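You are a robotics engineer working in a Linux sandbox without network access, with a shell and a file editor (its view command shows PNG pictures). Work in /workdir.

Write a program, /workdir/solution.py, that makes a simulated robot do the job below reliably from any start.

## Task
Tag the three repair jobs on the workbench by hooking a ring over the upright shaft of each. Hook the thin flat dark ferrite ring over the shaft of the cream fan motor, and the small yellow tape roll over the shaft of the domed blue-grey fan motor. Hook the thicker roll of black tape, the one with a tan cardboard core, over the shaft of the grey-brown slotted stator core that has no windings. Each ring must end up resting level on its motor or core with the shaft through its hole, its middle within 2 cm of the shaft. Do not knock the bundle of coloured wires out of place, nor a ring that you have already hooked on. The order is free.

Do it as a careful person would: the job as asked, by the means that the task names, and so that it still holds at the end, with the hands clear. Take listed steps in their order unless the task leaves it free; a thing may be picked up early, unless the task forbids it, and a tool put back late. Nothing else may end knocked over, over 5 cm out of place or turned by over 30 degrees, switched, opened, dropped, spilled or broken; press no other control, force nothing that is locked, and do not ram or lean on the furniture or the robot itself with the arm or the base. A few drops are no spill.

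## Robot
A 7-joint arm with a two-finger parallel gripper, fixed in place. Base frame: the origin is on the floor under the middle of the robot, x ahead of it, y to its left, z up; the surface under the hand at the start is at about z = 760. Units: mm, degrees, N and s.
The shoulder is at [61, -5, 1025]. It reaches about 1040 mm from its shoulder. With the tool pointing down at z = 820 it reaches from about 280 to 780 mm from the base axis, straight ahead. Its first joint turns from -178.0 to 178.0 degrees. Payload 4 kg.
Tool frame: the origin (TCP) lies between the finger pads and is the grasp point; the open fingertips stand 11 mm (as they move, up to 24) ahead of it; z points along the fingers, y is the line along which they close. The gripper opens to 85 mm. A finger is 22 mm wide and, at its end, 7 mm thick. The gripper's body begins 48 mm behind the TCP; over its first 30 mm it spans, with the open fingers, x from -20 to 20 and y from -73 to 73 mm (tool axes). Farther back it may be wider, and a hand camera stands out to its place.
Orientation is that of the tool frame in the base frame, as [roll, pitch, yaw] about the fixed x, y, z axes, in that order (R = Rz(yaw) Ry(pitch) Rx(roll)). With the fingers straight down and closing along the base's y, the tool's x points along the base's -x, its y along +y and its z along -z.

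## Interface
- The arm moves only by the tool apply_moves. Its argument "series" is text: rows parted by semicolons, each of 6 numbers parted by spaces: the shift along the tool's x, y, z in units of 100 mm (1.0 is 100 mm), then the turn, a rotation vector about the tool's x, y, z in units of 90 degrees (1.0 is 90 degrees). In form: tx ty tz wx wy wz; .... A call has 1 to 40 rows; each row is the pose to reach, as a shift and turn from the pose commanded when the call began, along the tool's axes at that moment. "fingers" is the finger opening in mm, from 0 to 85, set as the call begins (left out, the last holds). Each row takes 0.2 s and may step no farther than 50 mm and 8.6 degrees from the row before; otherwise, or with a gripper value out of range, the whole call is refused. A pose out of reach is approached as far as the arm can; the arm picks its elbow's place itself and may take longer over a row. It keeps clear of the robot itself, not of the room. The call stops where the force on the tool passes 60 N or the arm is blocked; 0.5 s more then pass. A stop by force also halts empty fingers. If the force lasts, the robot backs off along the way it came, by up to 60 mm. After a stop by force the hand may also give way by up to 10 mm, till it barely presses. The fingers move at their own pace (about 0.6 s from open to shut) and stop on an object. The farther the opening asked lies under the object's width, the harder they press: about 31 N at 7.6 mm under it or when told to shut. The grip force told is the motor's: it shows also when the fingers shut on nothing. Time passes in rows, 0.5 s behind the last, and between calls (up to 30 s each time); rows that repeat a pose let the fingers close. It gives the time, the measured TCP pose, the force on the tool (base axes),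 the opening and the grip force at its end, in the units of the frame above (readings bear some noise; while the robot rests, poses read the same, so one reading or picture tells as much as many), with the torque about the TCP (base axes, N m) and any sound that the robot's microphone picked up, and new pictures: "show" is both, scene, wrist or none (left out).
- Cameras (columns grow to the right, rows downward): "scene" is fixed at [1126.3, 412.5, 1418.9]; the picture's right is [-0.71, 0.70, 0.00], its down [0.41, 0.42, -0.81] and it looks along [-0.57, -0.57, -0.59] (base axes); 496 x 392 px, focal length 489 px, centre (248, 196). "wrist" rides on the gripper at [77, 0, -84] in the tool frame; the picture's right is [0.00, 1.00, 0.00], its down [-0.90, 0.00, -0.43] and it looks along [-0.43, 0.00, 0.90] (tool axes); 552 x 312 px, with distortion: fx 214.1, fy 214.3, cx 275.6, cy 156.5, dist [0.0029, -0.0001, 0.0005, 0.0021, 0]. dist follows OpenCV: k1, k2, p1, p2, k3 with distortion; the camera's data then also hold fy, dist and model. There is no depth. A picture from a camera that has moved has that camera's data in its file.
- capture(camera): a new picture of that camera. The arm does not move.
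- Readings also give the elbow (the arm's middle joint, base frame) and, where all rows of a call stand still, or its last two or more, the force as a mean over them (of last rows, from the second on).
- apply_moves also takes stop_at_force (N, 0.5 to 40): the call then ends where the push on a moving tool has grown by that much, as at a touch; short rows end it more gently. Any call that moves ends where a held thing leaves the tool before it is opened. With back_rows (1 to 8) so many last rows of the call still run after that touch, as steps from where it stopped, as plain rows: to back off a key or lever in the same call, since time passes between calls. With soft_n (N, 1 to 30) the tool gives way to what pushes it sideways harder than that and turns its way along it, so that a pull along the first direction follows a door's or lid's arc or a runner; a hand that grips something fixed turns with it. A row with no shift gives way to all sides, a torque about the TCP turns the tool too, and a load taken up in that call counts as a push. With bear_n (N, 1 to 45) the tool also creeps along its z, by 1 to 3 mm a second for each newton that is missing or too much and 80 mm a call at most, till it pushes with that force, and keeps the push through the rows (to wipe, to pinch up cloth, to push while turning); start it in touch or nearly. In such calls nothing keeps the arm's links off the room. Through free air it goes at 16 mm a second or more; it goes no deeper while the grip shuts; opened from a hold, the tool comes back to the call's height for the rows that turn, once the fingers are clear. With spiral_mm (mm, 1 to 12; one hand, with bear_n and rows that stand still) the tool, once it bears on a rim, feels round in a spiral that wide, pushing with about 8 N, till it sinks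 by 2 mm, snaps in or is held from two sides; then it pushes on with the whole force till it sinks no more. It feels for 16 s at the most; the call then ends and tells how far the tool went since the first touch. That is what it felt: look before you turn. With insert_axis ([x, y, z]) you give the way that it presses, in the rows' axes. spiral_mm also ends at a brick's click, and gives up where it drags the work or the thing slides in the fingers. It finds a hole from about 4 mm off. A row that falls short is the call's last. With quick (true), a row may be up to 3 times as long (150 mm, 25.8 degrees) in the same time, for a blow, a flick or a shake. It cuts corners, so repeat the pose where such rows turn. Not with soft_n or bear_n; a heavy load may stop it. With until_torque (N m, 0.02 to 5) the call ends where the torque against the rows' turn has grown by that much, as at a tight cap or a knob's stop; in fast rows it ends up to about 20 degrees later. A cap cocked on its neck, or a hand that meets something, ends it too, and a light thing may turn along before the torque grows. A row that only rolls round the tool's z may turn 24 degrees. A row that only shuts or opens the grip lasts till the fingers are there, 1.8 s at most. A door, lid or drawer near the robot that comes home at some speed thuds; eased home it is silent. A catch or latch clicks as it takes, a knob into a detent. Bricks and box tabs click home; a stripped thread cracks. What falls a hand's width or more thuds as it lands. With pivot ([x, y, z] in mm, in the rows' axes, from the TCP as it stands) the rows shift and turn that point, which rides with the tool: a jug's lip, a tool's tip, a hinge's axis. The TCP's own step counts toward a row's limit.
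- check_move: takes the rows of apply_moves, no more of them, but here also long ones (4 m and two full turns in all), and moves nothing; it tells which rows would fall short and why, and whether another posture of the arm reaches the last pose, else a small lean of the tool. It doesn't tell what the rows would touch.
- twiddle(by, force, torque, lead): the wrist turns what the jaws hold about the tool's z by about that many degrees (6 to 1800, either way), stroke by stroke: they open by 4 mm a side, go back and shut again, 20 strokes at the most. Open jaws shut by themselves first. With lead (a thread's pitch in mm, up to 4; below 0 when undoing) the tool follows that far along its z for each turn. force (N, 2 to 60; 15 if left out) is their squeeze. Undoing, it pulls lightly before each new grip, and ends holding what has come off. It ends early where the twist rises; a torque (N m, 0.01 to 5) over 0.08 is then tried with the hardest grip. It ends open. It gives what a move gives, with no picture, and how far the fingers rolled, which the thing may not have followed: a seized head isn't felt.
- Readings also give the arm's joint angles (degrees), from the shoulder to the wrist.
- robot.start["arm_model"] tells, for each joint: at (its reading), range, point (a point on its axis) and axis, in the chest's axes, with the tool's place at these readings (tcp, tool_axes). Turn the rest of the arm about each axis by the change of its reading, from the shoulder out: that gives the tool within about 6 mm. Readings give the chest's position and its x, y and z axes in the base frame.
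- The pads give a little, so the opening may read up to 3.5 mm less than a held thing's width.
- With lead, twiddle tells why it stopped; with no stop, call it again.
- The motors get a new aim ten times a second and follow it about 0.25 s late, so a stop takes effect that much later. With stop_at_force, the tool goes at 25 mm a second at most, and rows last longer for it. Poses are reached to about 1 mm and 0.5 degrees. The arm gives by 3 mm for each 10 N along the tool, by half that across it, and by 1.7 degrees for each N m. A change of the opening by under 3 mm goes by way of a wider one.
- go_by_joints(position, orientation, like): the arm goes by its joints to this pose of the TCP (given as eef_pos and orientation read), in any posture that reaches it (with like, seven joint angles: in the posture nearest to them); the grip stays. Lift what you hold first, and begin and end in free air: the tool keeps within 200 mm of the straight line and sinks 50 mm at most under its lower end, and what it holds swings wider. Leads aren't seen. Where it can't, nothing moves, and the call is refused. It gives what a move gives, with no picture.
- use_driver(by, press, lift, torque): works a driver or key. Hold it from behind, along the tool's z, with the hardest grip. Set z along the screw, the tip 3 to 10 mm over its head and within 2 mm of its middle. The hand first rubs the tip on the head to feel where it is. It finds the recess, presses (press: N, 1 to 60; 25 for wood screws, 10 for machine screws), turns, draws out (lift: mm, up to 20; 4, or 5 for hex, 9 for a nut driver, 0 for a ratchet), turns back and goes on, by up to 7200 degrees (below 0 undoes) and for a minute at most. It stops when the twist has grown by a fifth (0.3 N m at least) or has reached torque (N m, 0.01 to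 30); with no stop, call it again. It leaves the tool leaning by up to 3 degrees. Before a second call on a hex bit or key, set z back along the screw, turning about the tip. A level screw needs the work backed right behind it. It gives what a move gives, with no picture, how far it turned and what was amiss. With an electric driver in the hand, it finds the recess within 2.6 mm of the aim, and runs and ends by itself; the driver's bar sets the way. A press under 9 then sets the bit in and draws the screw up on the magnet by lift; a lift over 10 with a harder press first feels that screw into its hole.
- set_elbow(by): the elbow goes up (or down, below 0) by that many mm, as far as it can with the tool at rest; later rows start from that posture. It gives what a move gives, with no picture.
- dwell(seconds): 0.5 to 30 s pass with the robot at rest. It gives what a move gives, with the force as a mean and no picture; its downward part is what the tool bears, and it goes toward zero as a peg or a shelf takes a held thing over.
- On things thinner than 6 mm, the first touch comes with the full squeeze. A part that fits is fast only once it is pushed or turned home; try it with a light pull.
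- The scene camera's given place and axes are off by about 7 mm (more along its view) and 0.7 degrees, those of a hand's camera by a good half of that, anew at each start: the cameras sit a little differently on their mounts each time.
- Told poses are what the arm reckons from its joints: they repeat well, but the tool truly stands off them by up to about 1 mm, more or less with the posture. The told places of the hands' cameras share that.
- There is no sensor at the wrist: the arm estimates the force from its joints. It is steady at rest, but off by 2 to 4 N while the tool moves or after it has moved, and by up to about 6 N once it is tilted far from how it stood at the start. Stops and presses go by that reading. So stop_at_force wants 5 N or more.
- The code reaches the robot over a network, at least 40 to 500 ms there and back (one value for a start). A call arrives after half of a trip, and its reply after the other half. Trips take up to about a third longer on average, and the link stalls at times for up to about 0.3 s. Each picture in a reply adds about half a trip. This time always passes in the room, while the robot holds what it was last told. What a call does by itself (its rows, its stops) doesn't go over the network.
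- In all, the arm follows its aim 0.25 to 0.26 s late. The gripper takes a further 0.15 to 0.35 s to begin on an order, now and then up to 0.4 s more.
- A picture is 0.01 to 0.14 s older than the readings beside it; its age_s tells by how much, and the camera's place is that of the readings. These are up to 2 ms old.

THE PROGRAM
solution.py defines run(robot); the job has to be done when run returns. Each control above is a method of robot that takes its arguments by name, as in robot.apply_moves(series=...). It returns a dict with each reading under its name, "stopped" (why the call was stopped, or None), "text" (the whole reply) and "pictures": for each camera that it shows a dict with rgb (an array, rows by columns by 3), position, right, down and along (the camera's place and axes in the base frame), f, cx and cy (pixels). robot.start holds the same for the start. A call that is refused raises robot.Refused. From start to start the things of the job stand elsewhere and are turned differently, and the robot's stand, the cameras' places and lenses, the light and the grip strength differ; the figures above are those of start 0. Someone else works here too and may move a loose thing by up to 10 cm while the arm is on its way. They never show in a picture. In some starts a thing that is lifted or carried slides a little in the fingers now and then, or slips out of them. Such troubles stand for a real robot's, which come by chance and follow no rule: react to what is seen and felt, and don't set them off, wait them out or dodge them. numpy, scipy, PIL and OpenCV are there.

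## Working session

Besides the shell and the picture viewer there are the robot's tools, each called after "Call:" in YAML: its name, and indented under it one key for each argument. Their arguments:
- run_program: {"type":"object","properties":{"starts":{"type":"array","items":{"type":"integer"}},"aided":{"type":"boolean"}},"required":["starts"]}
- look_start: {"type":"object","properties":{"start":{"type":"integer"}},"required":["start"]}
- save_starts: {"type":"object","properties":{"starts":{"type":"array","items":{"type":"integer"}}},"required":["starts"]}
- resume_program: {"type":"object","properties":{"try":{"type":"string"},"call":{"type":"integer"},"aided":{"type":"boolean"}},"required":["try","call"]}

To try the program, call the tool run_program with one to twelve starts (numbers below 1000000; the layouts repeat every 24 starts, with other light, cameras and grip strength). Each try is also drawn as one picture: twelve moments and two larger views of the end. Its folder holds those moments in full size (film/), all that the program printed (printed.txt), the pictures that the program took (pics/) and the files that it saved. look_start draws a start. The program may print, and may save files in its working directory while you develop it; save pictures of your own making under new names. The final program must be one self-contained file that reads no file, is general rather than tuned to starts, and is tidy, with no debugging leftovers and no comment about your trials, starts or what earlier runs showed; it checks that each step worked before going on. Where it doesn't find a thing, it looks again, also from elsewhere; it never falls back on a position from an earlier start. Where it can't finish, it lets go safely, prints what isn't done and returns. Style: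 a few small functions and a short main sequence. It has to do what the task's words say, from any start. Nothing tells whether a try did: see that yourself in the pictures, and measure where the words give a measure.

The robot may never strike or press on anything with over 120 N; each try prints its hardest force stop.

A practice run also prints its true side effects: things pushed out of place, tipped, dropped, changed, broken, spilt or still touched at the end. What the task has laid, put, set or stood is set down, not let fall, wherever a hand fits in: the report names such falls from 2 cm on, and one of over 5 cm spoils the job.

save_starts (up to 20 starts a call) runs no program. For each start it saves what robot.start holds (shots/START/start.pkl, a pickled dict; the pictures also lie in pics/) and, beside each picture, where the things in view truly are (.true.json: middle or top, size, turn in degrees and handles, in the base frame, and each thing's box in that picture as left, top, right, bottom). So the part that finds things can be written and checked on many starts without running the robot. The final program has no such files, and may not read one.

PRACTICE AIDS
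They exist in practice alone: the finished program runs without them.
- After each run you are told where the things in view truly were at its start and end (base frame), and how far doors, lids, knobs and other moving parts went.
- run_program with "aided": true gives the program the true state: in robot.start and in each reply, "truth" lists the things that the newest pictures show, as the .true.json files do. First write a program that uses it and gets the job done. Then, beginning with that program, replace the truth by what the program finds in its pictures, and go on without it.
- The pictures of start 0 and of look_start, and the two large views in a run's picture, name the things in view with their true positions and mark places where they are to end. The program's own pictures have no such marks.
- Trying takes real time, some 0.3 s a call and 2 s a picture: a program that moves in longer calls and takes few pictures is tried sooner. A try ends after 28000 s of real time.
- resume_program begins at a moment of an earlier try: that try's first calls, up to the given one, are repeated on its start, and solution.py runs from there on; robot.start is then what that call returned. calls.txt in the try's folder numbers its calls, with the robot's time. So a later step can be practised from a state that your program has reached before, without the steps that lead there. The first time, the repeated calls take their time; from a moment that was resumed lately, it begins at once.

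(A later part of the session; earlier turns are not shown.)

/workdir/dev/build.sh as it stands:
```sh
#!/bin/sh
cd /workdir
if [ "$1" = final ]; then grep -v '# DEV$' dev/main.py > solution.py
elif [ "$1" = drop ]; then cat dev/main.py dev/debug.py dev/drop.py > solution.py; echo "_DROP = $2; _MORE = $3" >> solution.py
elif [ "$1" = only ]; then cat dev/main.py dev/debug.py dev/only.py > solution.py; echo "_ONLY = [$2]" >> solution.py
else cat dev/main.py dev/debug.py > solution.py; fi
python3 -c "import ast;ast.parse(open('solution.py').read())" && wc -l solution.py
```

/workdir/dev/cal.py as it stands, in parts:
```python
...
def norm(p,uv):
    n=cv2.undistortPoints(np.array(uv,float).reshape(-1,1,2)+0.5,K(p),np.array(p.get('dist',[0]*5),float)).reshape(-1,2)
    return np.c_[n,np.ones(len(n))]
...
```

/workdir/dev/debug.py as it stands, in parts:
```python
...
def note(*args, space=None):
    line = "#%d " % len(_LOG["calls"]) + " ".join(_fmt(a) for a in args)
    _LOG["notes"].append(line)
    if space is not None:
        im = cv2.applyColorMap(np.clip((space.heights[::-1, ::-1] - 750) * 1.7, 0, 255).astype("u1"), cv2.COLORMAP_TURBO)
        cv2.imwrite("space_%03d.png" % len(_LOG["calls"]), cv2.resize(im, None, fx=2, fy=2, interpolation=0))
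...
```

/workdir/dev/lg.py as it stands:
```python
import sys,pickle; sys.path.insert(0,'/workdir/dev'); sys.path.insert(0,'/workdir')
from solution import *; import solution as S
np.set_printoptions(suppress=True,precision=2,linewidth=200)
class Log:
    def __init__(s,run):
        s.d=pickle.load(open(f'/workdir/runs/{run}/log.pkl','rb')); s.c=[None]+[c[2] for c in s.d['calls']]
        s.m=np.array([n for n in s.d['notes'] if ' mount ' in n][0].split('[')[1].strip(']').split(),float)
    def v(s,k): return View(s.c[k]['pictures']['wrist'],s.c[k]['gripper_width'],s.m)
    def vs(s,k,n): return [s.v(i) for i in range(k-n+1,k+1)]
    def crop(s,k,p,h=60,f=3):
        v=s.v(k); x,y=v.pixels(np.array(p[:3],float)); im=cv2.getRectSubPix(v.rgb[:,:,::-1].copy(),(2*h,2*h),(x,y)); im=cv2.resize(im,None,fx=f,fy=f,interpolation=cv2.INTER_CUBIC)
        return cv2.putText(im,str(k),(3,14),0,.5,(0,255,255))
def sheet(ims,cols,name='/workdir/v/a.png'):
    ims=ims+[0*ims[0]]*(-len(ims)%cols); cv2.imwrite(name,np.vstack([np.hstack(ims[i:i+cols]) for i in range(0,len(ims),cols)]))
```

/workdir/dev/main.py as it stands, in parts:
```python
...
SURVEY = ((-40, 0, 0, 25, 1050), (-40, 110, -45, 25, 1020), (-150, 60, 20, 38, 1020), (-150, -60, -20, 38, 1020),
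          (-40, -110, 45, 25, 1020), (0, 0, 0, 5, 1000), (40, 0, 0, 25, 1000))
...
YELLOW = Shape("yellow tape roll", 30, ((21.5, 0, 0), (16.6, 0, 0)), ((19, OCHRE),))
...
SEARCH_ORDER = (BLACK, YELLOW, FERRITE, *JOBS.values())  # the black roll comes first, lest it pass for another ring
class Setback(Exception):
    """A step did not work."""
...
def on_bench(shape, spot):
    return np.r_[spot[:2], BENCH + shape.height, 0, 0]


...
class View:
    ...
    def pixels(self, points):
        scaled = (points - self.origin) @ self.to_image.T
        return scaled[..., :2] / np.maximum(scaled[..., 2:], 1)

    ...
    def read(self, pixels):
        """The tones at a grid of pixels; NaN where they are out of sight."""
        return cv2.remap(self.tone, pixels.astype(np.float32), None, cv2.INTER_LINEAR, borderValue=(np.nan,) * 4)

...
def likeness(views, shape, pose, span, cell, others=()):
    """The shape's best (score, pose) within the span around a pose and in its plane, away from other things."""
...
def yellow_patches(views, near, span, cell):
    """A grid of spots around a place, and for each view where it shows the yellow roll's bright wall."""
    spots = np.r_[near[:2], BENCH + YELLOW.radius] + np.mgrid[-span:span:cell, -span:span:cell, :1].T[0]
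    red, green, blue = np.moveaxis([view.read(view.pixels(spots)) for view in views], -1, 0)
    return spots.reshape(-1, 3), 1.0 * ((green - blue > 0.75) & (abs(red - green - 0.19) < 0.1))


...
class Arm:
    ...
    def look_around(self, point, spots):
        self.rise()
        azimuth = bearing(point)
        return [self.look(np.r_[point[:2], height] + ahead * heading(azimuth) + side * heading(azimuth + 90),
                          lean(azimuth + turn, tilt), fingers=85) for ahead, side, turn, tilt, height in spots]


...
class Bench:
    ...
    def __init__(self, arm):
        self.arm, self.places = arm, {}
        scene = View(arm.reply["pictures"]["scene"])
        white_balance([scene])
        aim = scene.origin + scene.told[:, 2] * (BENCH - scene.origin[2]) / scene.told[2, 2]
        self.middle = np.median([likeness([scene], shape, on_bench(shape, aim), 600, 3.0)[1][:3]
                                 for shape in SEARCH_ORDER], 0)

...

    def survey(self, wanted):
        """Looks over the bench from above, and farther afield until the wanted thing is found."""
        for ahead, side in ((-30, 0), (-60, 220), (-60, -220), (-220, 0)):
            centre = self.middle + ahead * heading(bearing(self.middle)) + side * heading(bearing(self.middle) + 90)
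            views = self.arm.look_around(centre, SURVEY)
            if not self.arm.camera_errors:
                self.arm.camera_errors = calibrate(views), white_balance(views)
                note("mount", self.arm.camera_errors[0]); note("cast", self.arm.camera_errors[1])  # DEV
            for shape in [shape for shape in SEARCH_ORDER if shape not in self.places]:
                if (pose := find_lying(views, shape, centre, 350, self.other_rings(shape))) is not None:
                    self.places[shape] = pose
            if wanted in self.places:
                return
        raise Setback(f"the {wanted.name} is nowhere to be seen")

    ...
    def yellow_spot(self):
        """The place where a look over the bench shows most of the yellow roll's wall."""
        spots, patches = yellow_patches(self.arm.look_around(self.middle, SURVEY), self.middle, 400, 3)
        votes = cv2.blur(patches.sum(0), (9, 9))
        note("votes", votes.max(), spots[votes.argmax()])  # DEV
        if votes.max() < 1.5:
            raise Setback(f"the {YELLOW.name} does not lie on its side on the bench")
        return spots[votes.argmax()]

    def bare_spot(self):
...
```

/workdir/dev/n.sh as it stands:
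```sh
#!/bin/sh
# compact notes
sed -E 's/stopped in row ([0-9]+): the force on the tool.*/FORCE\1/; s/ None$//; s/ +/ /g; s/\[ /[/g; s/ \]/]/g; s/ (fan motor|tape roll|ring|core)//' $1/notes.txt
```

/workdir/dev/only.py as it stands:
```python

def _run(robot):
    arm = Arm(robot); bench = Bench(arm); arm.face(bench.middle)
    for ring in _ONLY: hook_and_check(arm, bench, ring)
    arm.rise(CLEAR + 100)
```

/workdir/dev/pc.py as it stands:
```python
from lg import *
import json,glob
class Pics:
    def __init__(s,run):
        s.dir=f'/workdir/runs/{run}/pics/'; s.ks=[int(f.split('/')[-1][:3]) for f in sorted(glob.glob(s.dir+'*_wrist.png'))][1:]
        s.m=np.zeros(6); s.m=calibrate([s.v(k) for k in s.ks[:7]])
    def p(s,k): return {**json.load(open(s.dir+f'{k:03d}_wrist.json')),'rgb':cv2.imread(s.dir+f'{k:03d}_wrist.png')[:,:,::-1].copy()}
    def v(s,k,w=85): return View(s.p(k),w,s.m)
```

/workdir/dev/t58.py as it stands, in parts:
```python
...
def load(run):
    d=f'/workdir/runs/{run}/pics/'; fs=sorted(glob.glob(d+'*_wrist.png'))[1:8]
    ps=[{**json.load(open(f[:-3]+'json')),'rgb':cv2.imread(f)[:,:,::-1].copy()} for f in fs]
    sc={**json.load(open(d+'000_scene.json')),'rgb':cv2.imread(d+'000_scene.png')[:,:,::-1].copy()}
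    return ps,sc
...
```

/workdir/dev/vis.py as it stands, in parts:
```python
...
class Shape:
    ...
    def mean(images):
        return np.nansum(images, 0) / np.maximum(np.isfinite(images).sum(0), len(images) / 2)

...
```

Call:
run_program:
  starts: [72]

```text
start 72: the program ran to its end; ended at 224 s after 93 calls; force stops 0; side effects: none; picture: runs/033_start72/film.png
truly, at the start (base frame, mm): ferrite ring middle [805.0, 41.0, 767.0], turned 90.0 degrees; cream fan motor middle [828.0, -247.0, 809.0], turned 90.0 degrees; yellow tape roll middle [910.0, -14.0, 788.0], turned 90.0 degrees; grey fan motor middle [802.0, -81.0, 809.0], turned 90.0 degrees; insulating tape middle [650.0, -87.0, 773.0], turned 18.0 degrees; bare stator core middle [640.0, 100.0, 830.0], turned 90.0 degrees; lead wire bundle middle [848.0, -162.0, 816.0], turned 18.0 degrees
truly, at the end (base frame, mm): ferrite ring middle [828.0, -247.0, 869.0], turned 136.0 degrees; cream fan motor middle [828.0, -247.0, 809.0], turned 90.0 degrees; yellow tape roll middle [801.0, -77.0, 871.0], turned 13.0 degrees; grey fan motor middle [802.0, -81.0, 809.0], turned 90.0 degrees; insulating tape middle [639.0, 100.0, 857.0], turned 33.0 degrees; bare stator core middle [640.0, 100.0, 830.0], turned 90.0 degrees; lead wire bundle middle [849.0, -162.0, 816.0], turned 19.0 degrees; cream motor shaft middle [828.0, -247.0, 868.0], turned to -1.5 degrees (shut 0.0, open 360.0); grey motor shaft middle [809.0, -97.0, 870.0], turned to -3.4 degrees (shut 0.0, open 360.0); grey motor cover middle [653.0, -245.0, 778.0], turned 90.0 degrees; cardboard sheet middle [711.0, -177.0, 762.0], turned 90.0 degrees; white polybag middle [729.0, -400.0, 770.0], its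 own corners [[789.0, -433.0, 763.0], [774.0, -334.0, 773.0], [660.0, -350.0, 773.0], [687.0, -471.0, 769.0]], 80% lying open; trade card middle [913.0, -251.0, 760.0], turned 174.0 degrees; green motor cover middle [625.0, -375.0, 778.0], turned 90.0 degrees; insulating film offcut middle [880.0, -111.0, 760.0], turned 90.0 degrees; taped mixer shell middle [1020.0, -251.0, 805.0], turned 90.0 degrees
truly, parts that move: grey motor shaft turns from 0 (shut) to 360 (open) degrees: 0.1 at the start, -3.5 to 0.2 on the way, -3.4 at the end; cream motor shaft turns from 0 (shut) to 360 (open) degrees: -0 at the start, -1.5 to -0 on the way, -1.5 at the end; fan stand spindle turns from 0 (shut) to 360 (open) degrees: -0 at the start, -0 to -0 on the way, -0 at the end; test board switch turns from 0 (shut) to 44 (open) degrees: -0 at the start, -0 to -0 on the way, -0 at the end; red wire stripper handle turns from 10 (shut) to -14 (open) degrees: 0 at the start, 0 to 0 on the way, 0 at the end; green long-nose pliers handle turns from 2 (shut) to -22 (open) degrees: -0 at the start, -0 to -0 on the way, -0 at the end; paper press lever turns from 0 (shut) to 31 (open) degrees: -0 at the start, -0 to -0 on the way, -0 at the end
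```

```bash
cd /workdir && sed -n 40,64p runs/026_start72/calls.txt | cut -c1-140; ls runs/026_start72/pics | grep wrist.png | sed -n 25,45p | tr '\n' ' '; sh dev/build.sh
```

```text
40 113.2 s apply_moves
41 114.6 s apply_moves
42 116.2 s apply_moves
43 117.6 s apply_moves
44 119.3 s apply_moves
45 125.6 s apply_moves
46 127.2 s apply_moves
47 128.8 s apply_moves
48 132.2 s apply_moves
49 134.3 s apply_moves
50 135.3 s apply_moves
51 137.4 s apply_moves
52 139.8 s apply_moves
53 142.2 s apply_moves
54 144.1 s apply_moves
55 146.1 s apply_moves
56 147.7 s apply_moves
57 149.8 s apply_moves
58 151.8 s go_by_joints
59 154.1 s apply_moves
60 155.5 s apply_moves
61 157.1 s apply_moves
62 158.5 s apply_moves
63 160.1 s apply_moves
64 166.0 s apply_moves
051_wrist.png 052_wrist.png 053_wrist.png 054_wrist.png 056_wrist.png 057_wrist.png 058_wrist.png 059_wrist.png 063_wrist.png 074_wrist.png 075_wrist.png 079_wrist.png 080_wrist.png 081_wrist.png 082_wrist.png 084_wrist.png 085_wrist.png 086_wrist.png 088_wrist.png 089_wrist.png 090_wrist.png 937 solution.py
```

Call:
resume_program:
  try: "026_start72"
  call: 57

```text
start 72: the program ran to its end; ended at 788 s after 225 calls; force stops 0; side effects: tape roll tipped; tape roll was dropped, not set down; picture: runs/034_start72/film.png
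truly, at the start (base frame, mm): ferrite ring middle [805.0, 41.0, 767.0], turned 90.0 degrees; cream fan motor middle [828.0, -247.0, 809.0], turned 90.0 degrees; yellow tape roll middle [910.0, -14.0, 788.0], turned 90.0 degrees; grey fan motor middle [802.0, -81.0, 809.0], turned 90.0 degrees; insulating tape middle [650.0, -87.0, 773.0], turned 18.0 degrees; bare stator core middle [640.0, 100.0, 830.0], turned 90.0 degrees; lead wire bundle middle [848.0, -162.0, 816.0], turned 18.0 degrees
truly, at the end (base frame, mm): ferrite ring middle [828.0, -247.0, 869.0], turned 137.0 degrees; cream fan motor middle [828.0, -247.0, 809.0], turned 90.0 degrees; yellow tape roll middle [964.0, -39.0, 782.0], turned -118.0 degrees; grey fan motor middle [802.0, -81.0, 809.0], turned 90.0 degrees; insulating tape middle [640.0, 100.0, 857.0], turned 47.0 degrees; bare stator core middle [640.0, 100.0, 830.0], turned 90.0 degrees; lead wire bundle middle [849.0, -161.0, 816.0], turned 19.0 degrees; cream motor shaft middle [828.0, -247.0, 868.0], turned to 0.0 degrees (shut 0.0, open 360.0); grey motor shaft middle [810.0, -96.0, 870.0], turned to 0.3 degrees (shut 0.0, open 360.0); grey motor cover middle [653.0, -245.0, 778.0], turned 90.0 degrees; cardboard sheet middle [711.0, -177.0, 762.0], turned 90.0 degrees; white polybag middle [729.0, -400.0, 770.0], its own corners [[790.0, -434.0, 763.0], [775.0, -333.0, 773.0], [659.0, -350.0, 773.0], [687.0, -471.0, 770.0]], 81% lying open; trade card middle [913.0, -251.0, 760.0], turned 174.0 degrees; green motor cover middle [625.0, -375.0, 778.0], turned 90.0 degrees; insulating film offcut middle [880.0, -111.0, 760.0], turned 90.0 degrees; taped mixer shell middle [1020.0, -251.0, 805.0], turned 90.0 degrees
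truly, parts that move: grey motor shaft turns from 0 (shut) to 360 (open) degrees: 0.1 at the start, 0.1 to 0.3 on the way, 0.3 at the end; cream motor shaft turns from 0 (shut) to 360 (open) degrees: -0 at the start, -0.3 to 0.3 on the way, 0 at the end; test board switch turns from 0 (shut) to 44 (open) degrees: -0 at the start, -0 to -0 on the way, -0 at the end; fan stand spindle turns from 0 (shut) to 360 (open) degrees: -0 at the start, -0 to -0 on the way, -0 at the end; red wire stripper handle turns from 10 (shut) to -14 (open) degrees: 0 at the start, 0 to 0 on the way, 0 at the end; green long-nose pliers handle turns from 2 (shut) to -22 (open) degrees: -0 at the start, -0 to 0.3 on the way, 0.3 at the end; paper press lever turns from 0 (shut) to 31 (open) degrees: -0 at the start, -0 to -0 on the way, -0 at the end
Setback: the yellow tape roll is nowhere to be seen
Setback: the yellow tape roll does not lie on its side on the bench
Setback: the yellow tape roll is nowhere to be seen
Setback: the yellow tape roll does not lie on its side on the bench
Setback: the yellow tape roll is nowhere to be seen
Setback: the yellow tape roll does not lie on its side on the bench
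Not done: the yellow tape roll is not on the blue-grey fan motor.
```

```bash
cd /workdir && sh dev/n.sh runs/034_start72 | grep -E 'faces|tipped|turnover|bare|votes' | cut -c1-170; cat > dev/t77.py <<'EOF'
from pc import *
L=Log('034_start72')
k=int([n for n in L.d['notes'] if 'votes' in n][0].split()[0][1:])
sheet([L.crop(i,[964,-39,782],50,3) for i in range(k-6,k+1)],4)
EOF
cd dev; python3 t77.py
```

```text
#85 votes 0.93 [973.9 -48.69 783.5]
#163 votes 0.8 [961.9 -48.69 783.5]
#215 votes 0.9 [970.9 -48.69 783.5]
```

View /workdir/v/a.png

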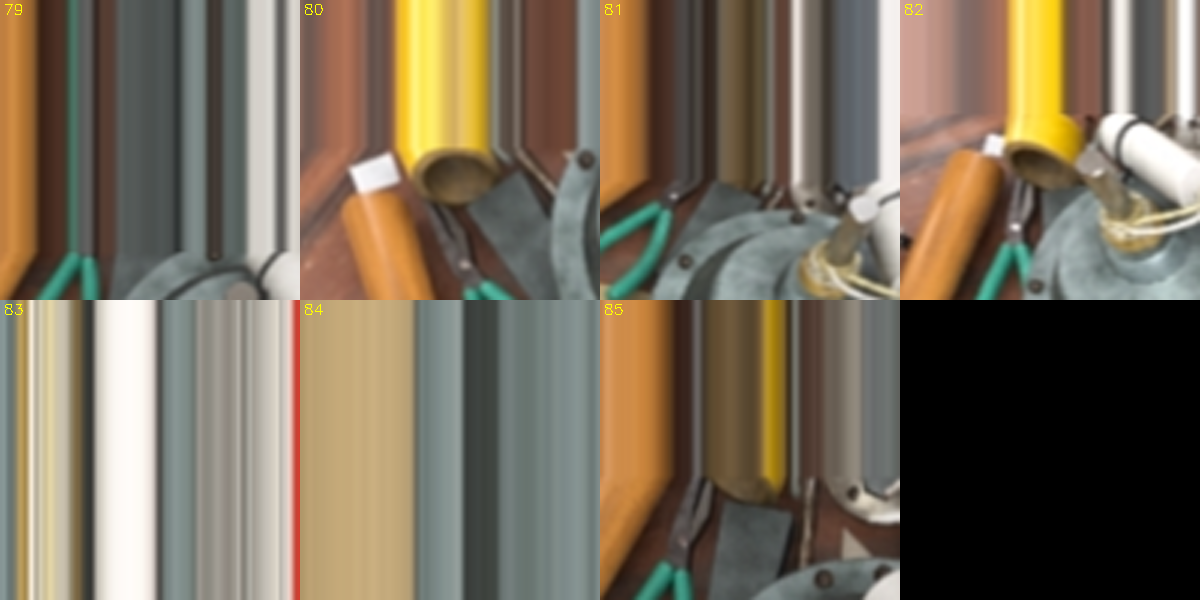

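```bash
cd /workdir && cat > dev/t78.py <<'EOF'
from pc import *
L=Log('034_start72')
for i in list(range(3,10))+list(range(79,86)): 
    v=L.v(i); print(i,v.origin,v.pixels(np.array([964,-39,782.])))
sc=L.c[1] if 'scene' in (L.c[1].get('pictures') or {}) else None
P=Pics('026_start72'); print([P.v(k).origin for k in P.ks[:1]])
P=Pics('033_start72'); print([(P.v(k).origin,P.v(k).pixels(np.array([964,-39,782.]))) for k in P.ks[:7]])
EOF
cd dev; python3 t78.py; ls ../runs/034_start72/pics | grep scene
```

```text
3 [ 607.71   15.51 1125.16] [122.53 -12.34]
4 [ 528.61    3.72 1129.64] [344.44 -10.8 ]
5 [ 511.53 -120.6  1129.46] [133.9   10.89]
6 [ 585.33 -153.33 1124.96] [364.71 -78.46]
7 [ 680.96  -78.61 1085.82] [ 190.6  -263.94]
8 [ 686.    -80.28 1105.17] [226.87 -25.53]
9 [ 810.9  -238.13 1048.45] [83.77 80.24]
79 [ 638.16  -74.78 1153.86] [232.93 -33.65]
80 [ 638.48   13.27 1124.36] [132.8   1.1]
81 [ 528.13    3.73 1129.15] [344.83  -9.29]
82 [ 511.54 -121.02 1130.56] [133.12  12.42]
83 [ 614.83 -157.39 1123.57] [352.56 -64.44]
84 [ 710.95  -82.12 1085.72] [ 196.74 -212.18]
85 [ 716.56  -84.2  1104.46] [224.59  -8.22]
[array([ 600.7 ,   -8.65, 1154.19])]
[(array([ 688.79,  -15.24, 1153.52]), array([284.39,  -7.02])), (array([ 679.83,   69.24, 1124.43]), array([193.04, -19.21])), (array([ 555.07,   51.65, 1129.25]), array([387.7,  13.4])), (array([ 551.5 ,  -76.5 , 1129.86]), array([182.38,   8.91])), (array([ 675.85, -101.16, 1123.23]), array([373.55,  -4.78])), (array([ 761.51,  -16.98, 1085.94]), array([ 291.59, -140.45])), (array([ 768.08,  -18.38, 1104.52]), array([287.2 ,  21.56]))]
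079_scene.json
079_scene.png
```

```bash
cat > /tmp/a.py <<'EOF'
import pickle,numpy as np
np.set_printoptions(suppress=True,precision=2,linewidth=220)
R,T=pickle.load(open('/tmp/mid.pkl','rb'))
names=['black tape roll','yellow tape roll','ferrite ring','cream fan motor','blue-grey fan motor','stator core']
res={}
for k,o in R.items():
    t=T[k%24]; P=np.array([t[n][:2] for n in names])
    e=np.linalg.norm(o[:,:,1:]-P,axis=2)
    if (e[1]>45).any(): print(k,e[1].round(),o[1,:,0],o[0,:,0])
    for wb in (0,1):
        for nm,m in (('posts',np.median(o[wb,3:,1:],0)),('six',np.median(o[wb,:,1:],0)),('mean6',o[wb,:,1:].mean(0)),('wmean',np.average(o[wb,:,1:],0,o[wb,:,0]))):
            h=m-[60,0]; h/=np.linalg.norm(h); a=(P-m)@h; s=(P-m)@[-h[1],h[0]]
            res.setdefault((nm,wb),[]).append((a.max(),a.min(),abs(s).max()))
for k,v in res.items():
    v=np.array(v); print(k,v.mean(0).round(),np.sort(v[:,0])[-4:].round(),np.sort(v[:,1])[:4].round(),np.sort(v[:,2])[-3:].round())
EOF
python3 /tmp/a.py
```

```text
24 [  5.  11. 198.   3.   2.   2.] [0.48 0.59 0.2  0.42 0.33 0.44] [0.46 0.59 0.2  0.42 0.32 0.43]
28 [  8.   8. 262.   9.   7.   8.] [0.58 0.6  0.25 0.41 0.45 0.52] [0.63 0.61 0.33 0.43 0.47 0.56]
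72 [  2.  13.   6. 312.   5.   6.] [0.33 0.37 0.29 0.1  0.24 0.35] [0.46 0.43 0.45 0.15 0.31 0.44]
73 [  4.  18.   7.   9. 191.   7.] [0.44 0.43 0.27 0.16 0.26 0.34] [0.58 0.49 0.43 0.21 0.37 0.52]
('posts', 0) [ 100. -184.  180.] [129. 129. 131. 137.] [-240. -226. -226. -224.] [226. 227. 228.]
('six', 0) [ 109. -174.  208.] [171. 181. 224. 273.] [-227. -215. -209. -209.] [243. 244. 244.]
('mean6', 0) [ 135. -147.  199.] [164. 166. 212. 216.] [-243. -196. -183. -180.] [234. 259. 273.]
('wmean', 0) [ 139. -143.  212.] [163. 168. 220. 230.] [-240. -192. -178. -175.] [252. 268. 289.]
('posts', 1) [ 104. -180.  183.] [131. 137. 164. 274.] [-226. -224. -222. -222.] [228. 235. 299.]
('six', 1) [ 106. -176.  208.] [147. 169. 172. 187.] [-215. -215. -209. -209.] [241. 243. 244.]
('mean6', 1) [ 135. -147.  197.] [156. 159. 164. 173.] [-183. -180. -178. -178.] [233. 234. 234.]
('wmean', 1) [ 134. -148.  207.] [157. 159. 160. 162.] [-179. -179. -178. -177.] [236. 249. 249.]
```

```bash
cd /workdir && python3 - <<'EOF'
p='dev/main.py'; s=open(p).read()
def rep(a,b):
    global s
    assert s.count(a)==1,(s.count(a),a); s=s.replace(a,b)
rep('''        self.middle = np.median([likeness([scene], shape, on_bench(shape, aim), 600, 3.0)[1][:3]
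                                 for shape in SEARCH_ORDER], 0)''','''        scores, poses = zip(*[likeness([scene], shape, on_bench(shape, aim), 600, 3.0) for shape in SEARCH_ORDER])
        self.middle = np.average(poses, 0, scores)[:3]''')
rep('''    def survey(self, wanted):
        """Looks over the bench from above, and farther afield until the wanted thing is found."""
        for ahead, side in ((-30, 0), (-60, 220), (-60, -220), (-220, 0)):
''','''    def sweeps(self):
        """Looks over the bench from above, then farther afield; yields each look's centre and views."""
        for ahead, side in ((0, 0), (150, 0), (-30, 220), (-30, -220), (-190, 0)):
''')
rep('''note("cast", self.arm.camera_errors[1])  # DEV
''','''note("cast", self.arm.camera_errors[1])  # DEV
            yield centre, views

    def survey(self, wanted):
        """Notes whatever the sweeps show, until the wanted thing is among it."""
        for centre, views in self.sweeps():
''')
rep('''        """The place where a look over the bench shows most of the yellow roll's wall."""
        spots, patches = yellow_patches(self.arm.look_around(self.middle, SURVEY), self.middle, 400, 3)
        votes = cv2.blur(patches.sum(0), (9, 9))
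        note("votes", votes.max(), spots[votes.argmax()])  # DEV
        if votes.max() < 1.5:
            raise Setback(f"the {YELLOW.name} does not lie on its side on the bench")
        return spots[votes.argmax()]
''','''        """The place where several views of a sweep show the yellow roll's wall."""
        for centre, views in self.sweeps():
            spots, patches = yellow_patches(views, centre, 350, 3)
            votes = cv2.blur(patches.sum(0), (9, 9))
            note("votes", votes.max(), spots[votes.argmax()])  # DEV
            if votes.max() > 1.5:
                return spots[votes.argmax()]
        raise Setback(f"the {YELLOW.name} does not lie on its side on the bench")
''')
open(p,'w').write(s)
EOF
sh dev/build.sh only YELLOW
```

```text
949 solution.py
```

Call:
resume_program:
  try: "026_start72"
  call: 57

```text
start 72: the program ran to its end; ended at 469 s after 115 calls; force stops 0; side effects: none; picture: runs/035_start72/film.png
truly, at the start (base frame, mm): ferrite ring middle [805.0, 41.0, 767.0], turned 90.0 degrees; cream fan motor middle [828.0, -247.0, 809.0], turned 90.0 degrees; yellow tape roll middle [910.0, -14.0, 788.0], turned 90.0 degrees; grey fan motor middle [802.0, -81.0, 809.0], turned 90.0 degrees; insulating tape middle [650.0, -87.0, 773.0], turned 18.0 degrees; bare stator core middle [640.0, 100.0, 830.0], turned 90.0 degrees; lead wire bundle middle [848.0, -162.0, 816.0], turned 18.0 degrees
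truly, at the end (base frame, mm): ferrite ring middle [828.0, -247.0, 869.0], turned 140.0 degrees; cream fan motor middle [828.0, -247.0, 809.0], turned 90.0 degrees; yellow tape roll middle [800.0, -77.0, 871.0], turned -27.0 degrees; grey fan motor middle [802.0, -81.0, 809.0], turned 90.0 degrees; insulating tape middle [650.0, -87.0, 773.0], turned 18.0 degrees; bare stator core middle [640.0, 100.0, 830.0], turned 90.0 degrees; lead wire bundle middle [849.0, -162.0, 816.0], turned 19.0 degrees; grey motor shaft middle [810.0, -96.0, 870.0], turned to -1.2 degrees (shut 0.0, open 360.0); cream motor shaft middle [828.0, -247.0, 868.0], turned to -0.3 degrees (shut 0.0, open 360.0); cardboard sheet middle [711.0, -177.0, 762.0], turned 90.0 degrees; insulating film offcut middle [880.0, -111.0, 760.0], turned 90.0 degrees; grey motor cover middle [653.0, -245.0, 778.0], turned 90.0 degrees; steel punch middle [906.0, -58.0, 765.0], turned 168.0 degrees; grey oilstone middle [902.0, -28.0, 766.0], turned 175.0 degrees; paper scrap middle [919.0, -85.0, 760.0], turned 40.0 degrees; slot paper press middle [960.0, -107.0, 793.0], turned 90.0 degrees
truly, parts that move: grey motor shaft turns from 0 (shut) to 360 (open) degrees: 0.2 at the start, -2.3 to 0.2 on the way, -1.2 at the end; cream motor shaft turns from 0 (shut) to 360 (open) degrees: -0.3 at the start, -0.3 to -0.3 on the way, -0.3 at the end; paper press lever turns from 0 (shut) to 31 (open) degrees: -0 at the start, -0 to -0 on the way, -0 at the end; green long-nose pliers handle turns from 2 (shut) to -22 (open) degrees: 0.3 at the start, 0.3 to 0.5 on the way, 0.5 at the end; fan stand spindle turns from 0 (shut) to 360 (open) degrees: -0 at the start, -0 to -0 on the way, -0 at the end
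Setback: the yellow tape roll is nowhere to be seen
```

```bash
cd /workdir && cp dev/main.py dev/main_v18b.py && cat dev/main.py dev/debug.py dev/only.py dev/drop.py > solution.py && printf '_ONLY = [YELLOW]\n_DROP = YELLOW; _MORE = -1\n' >> solution.py && python3 -c "import ast;ast.parse(open('solution.py').read())"
```

```text
(no output)
```

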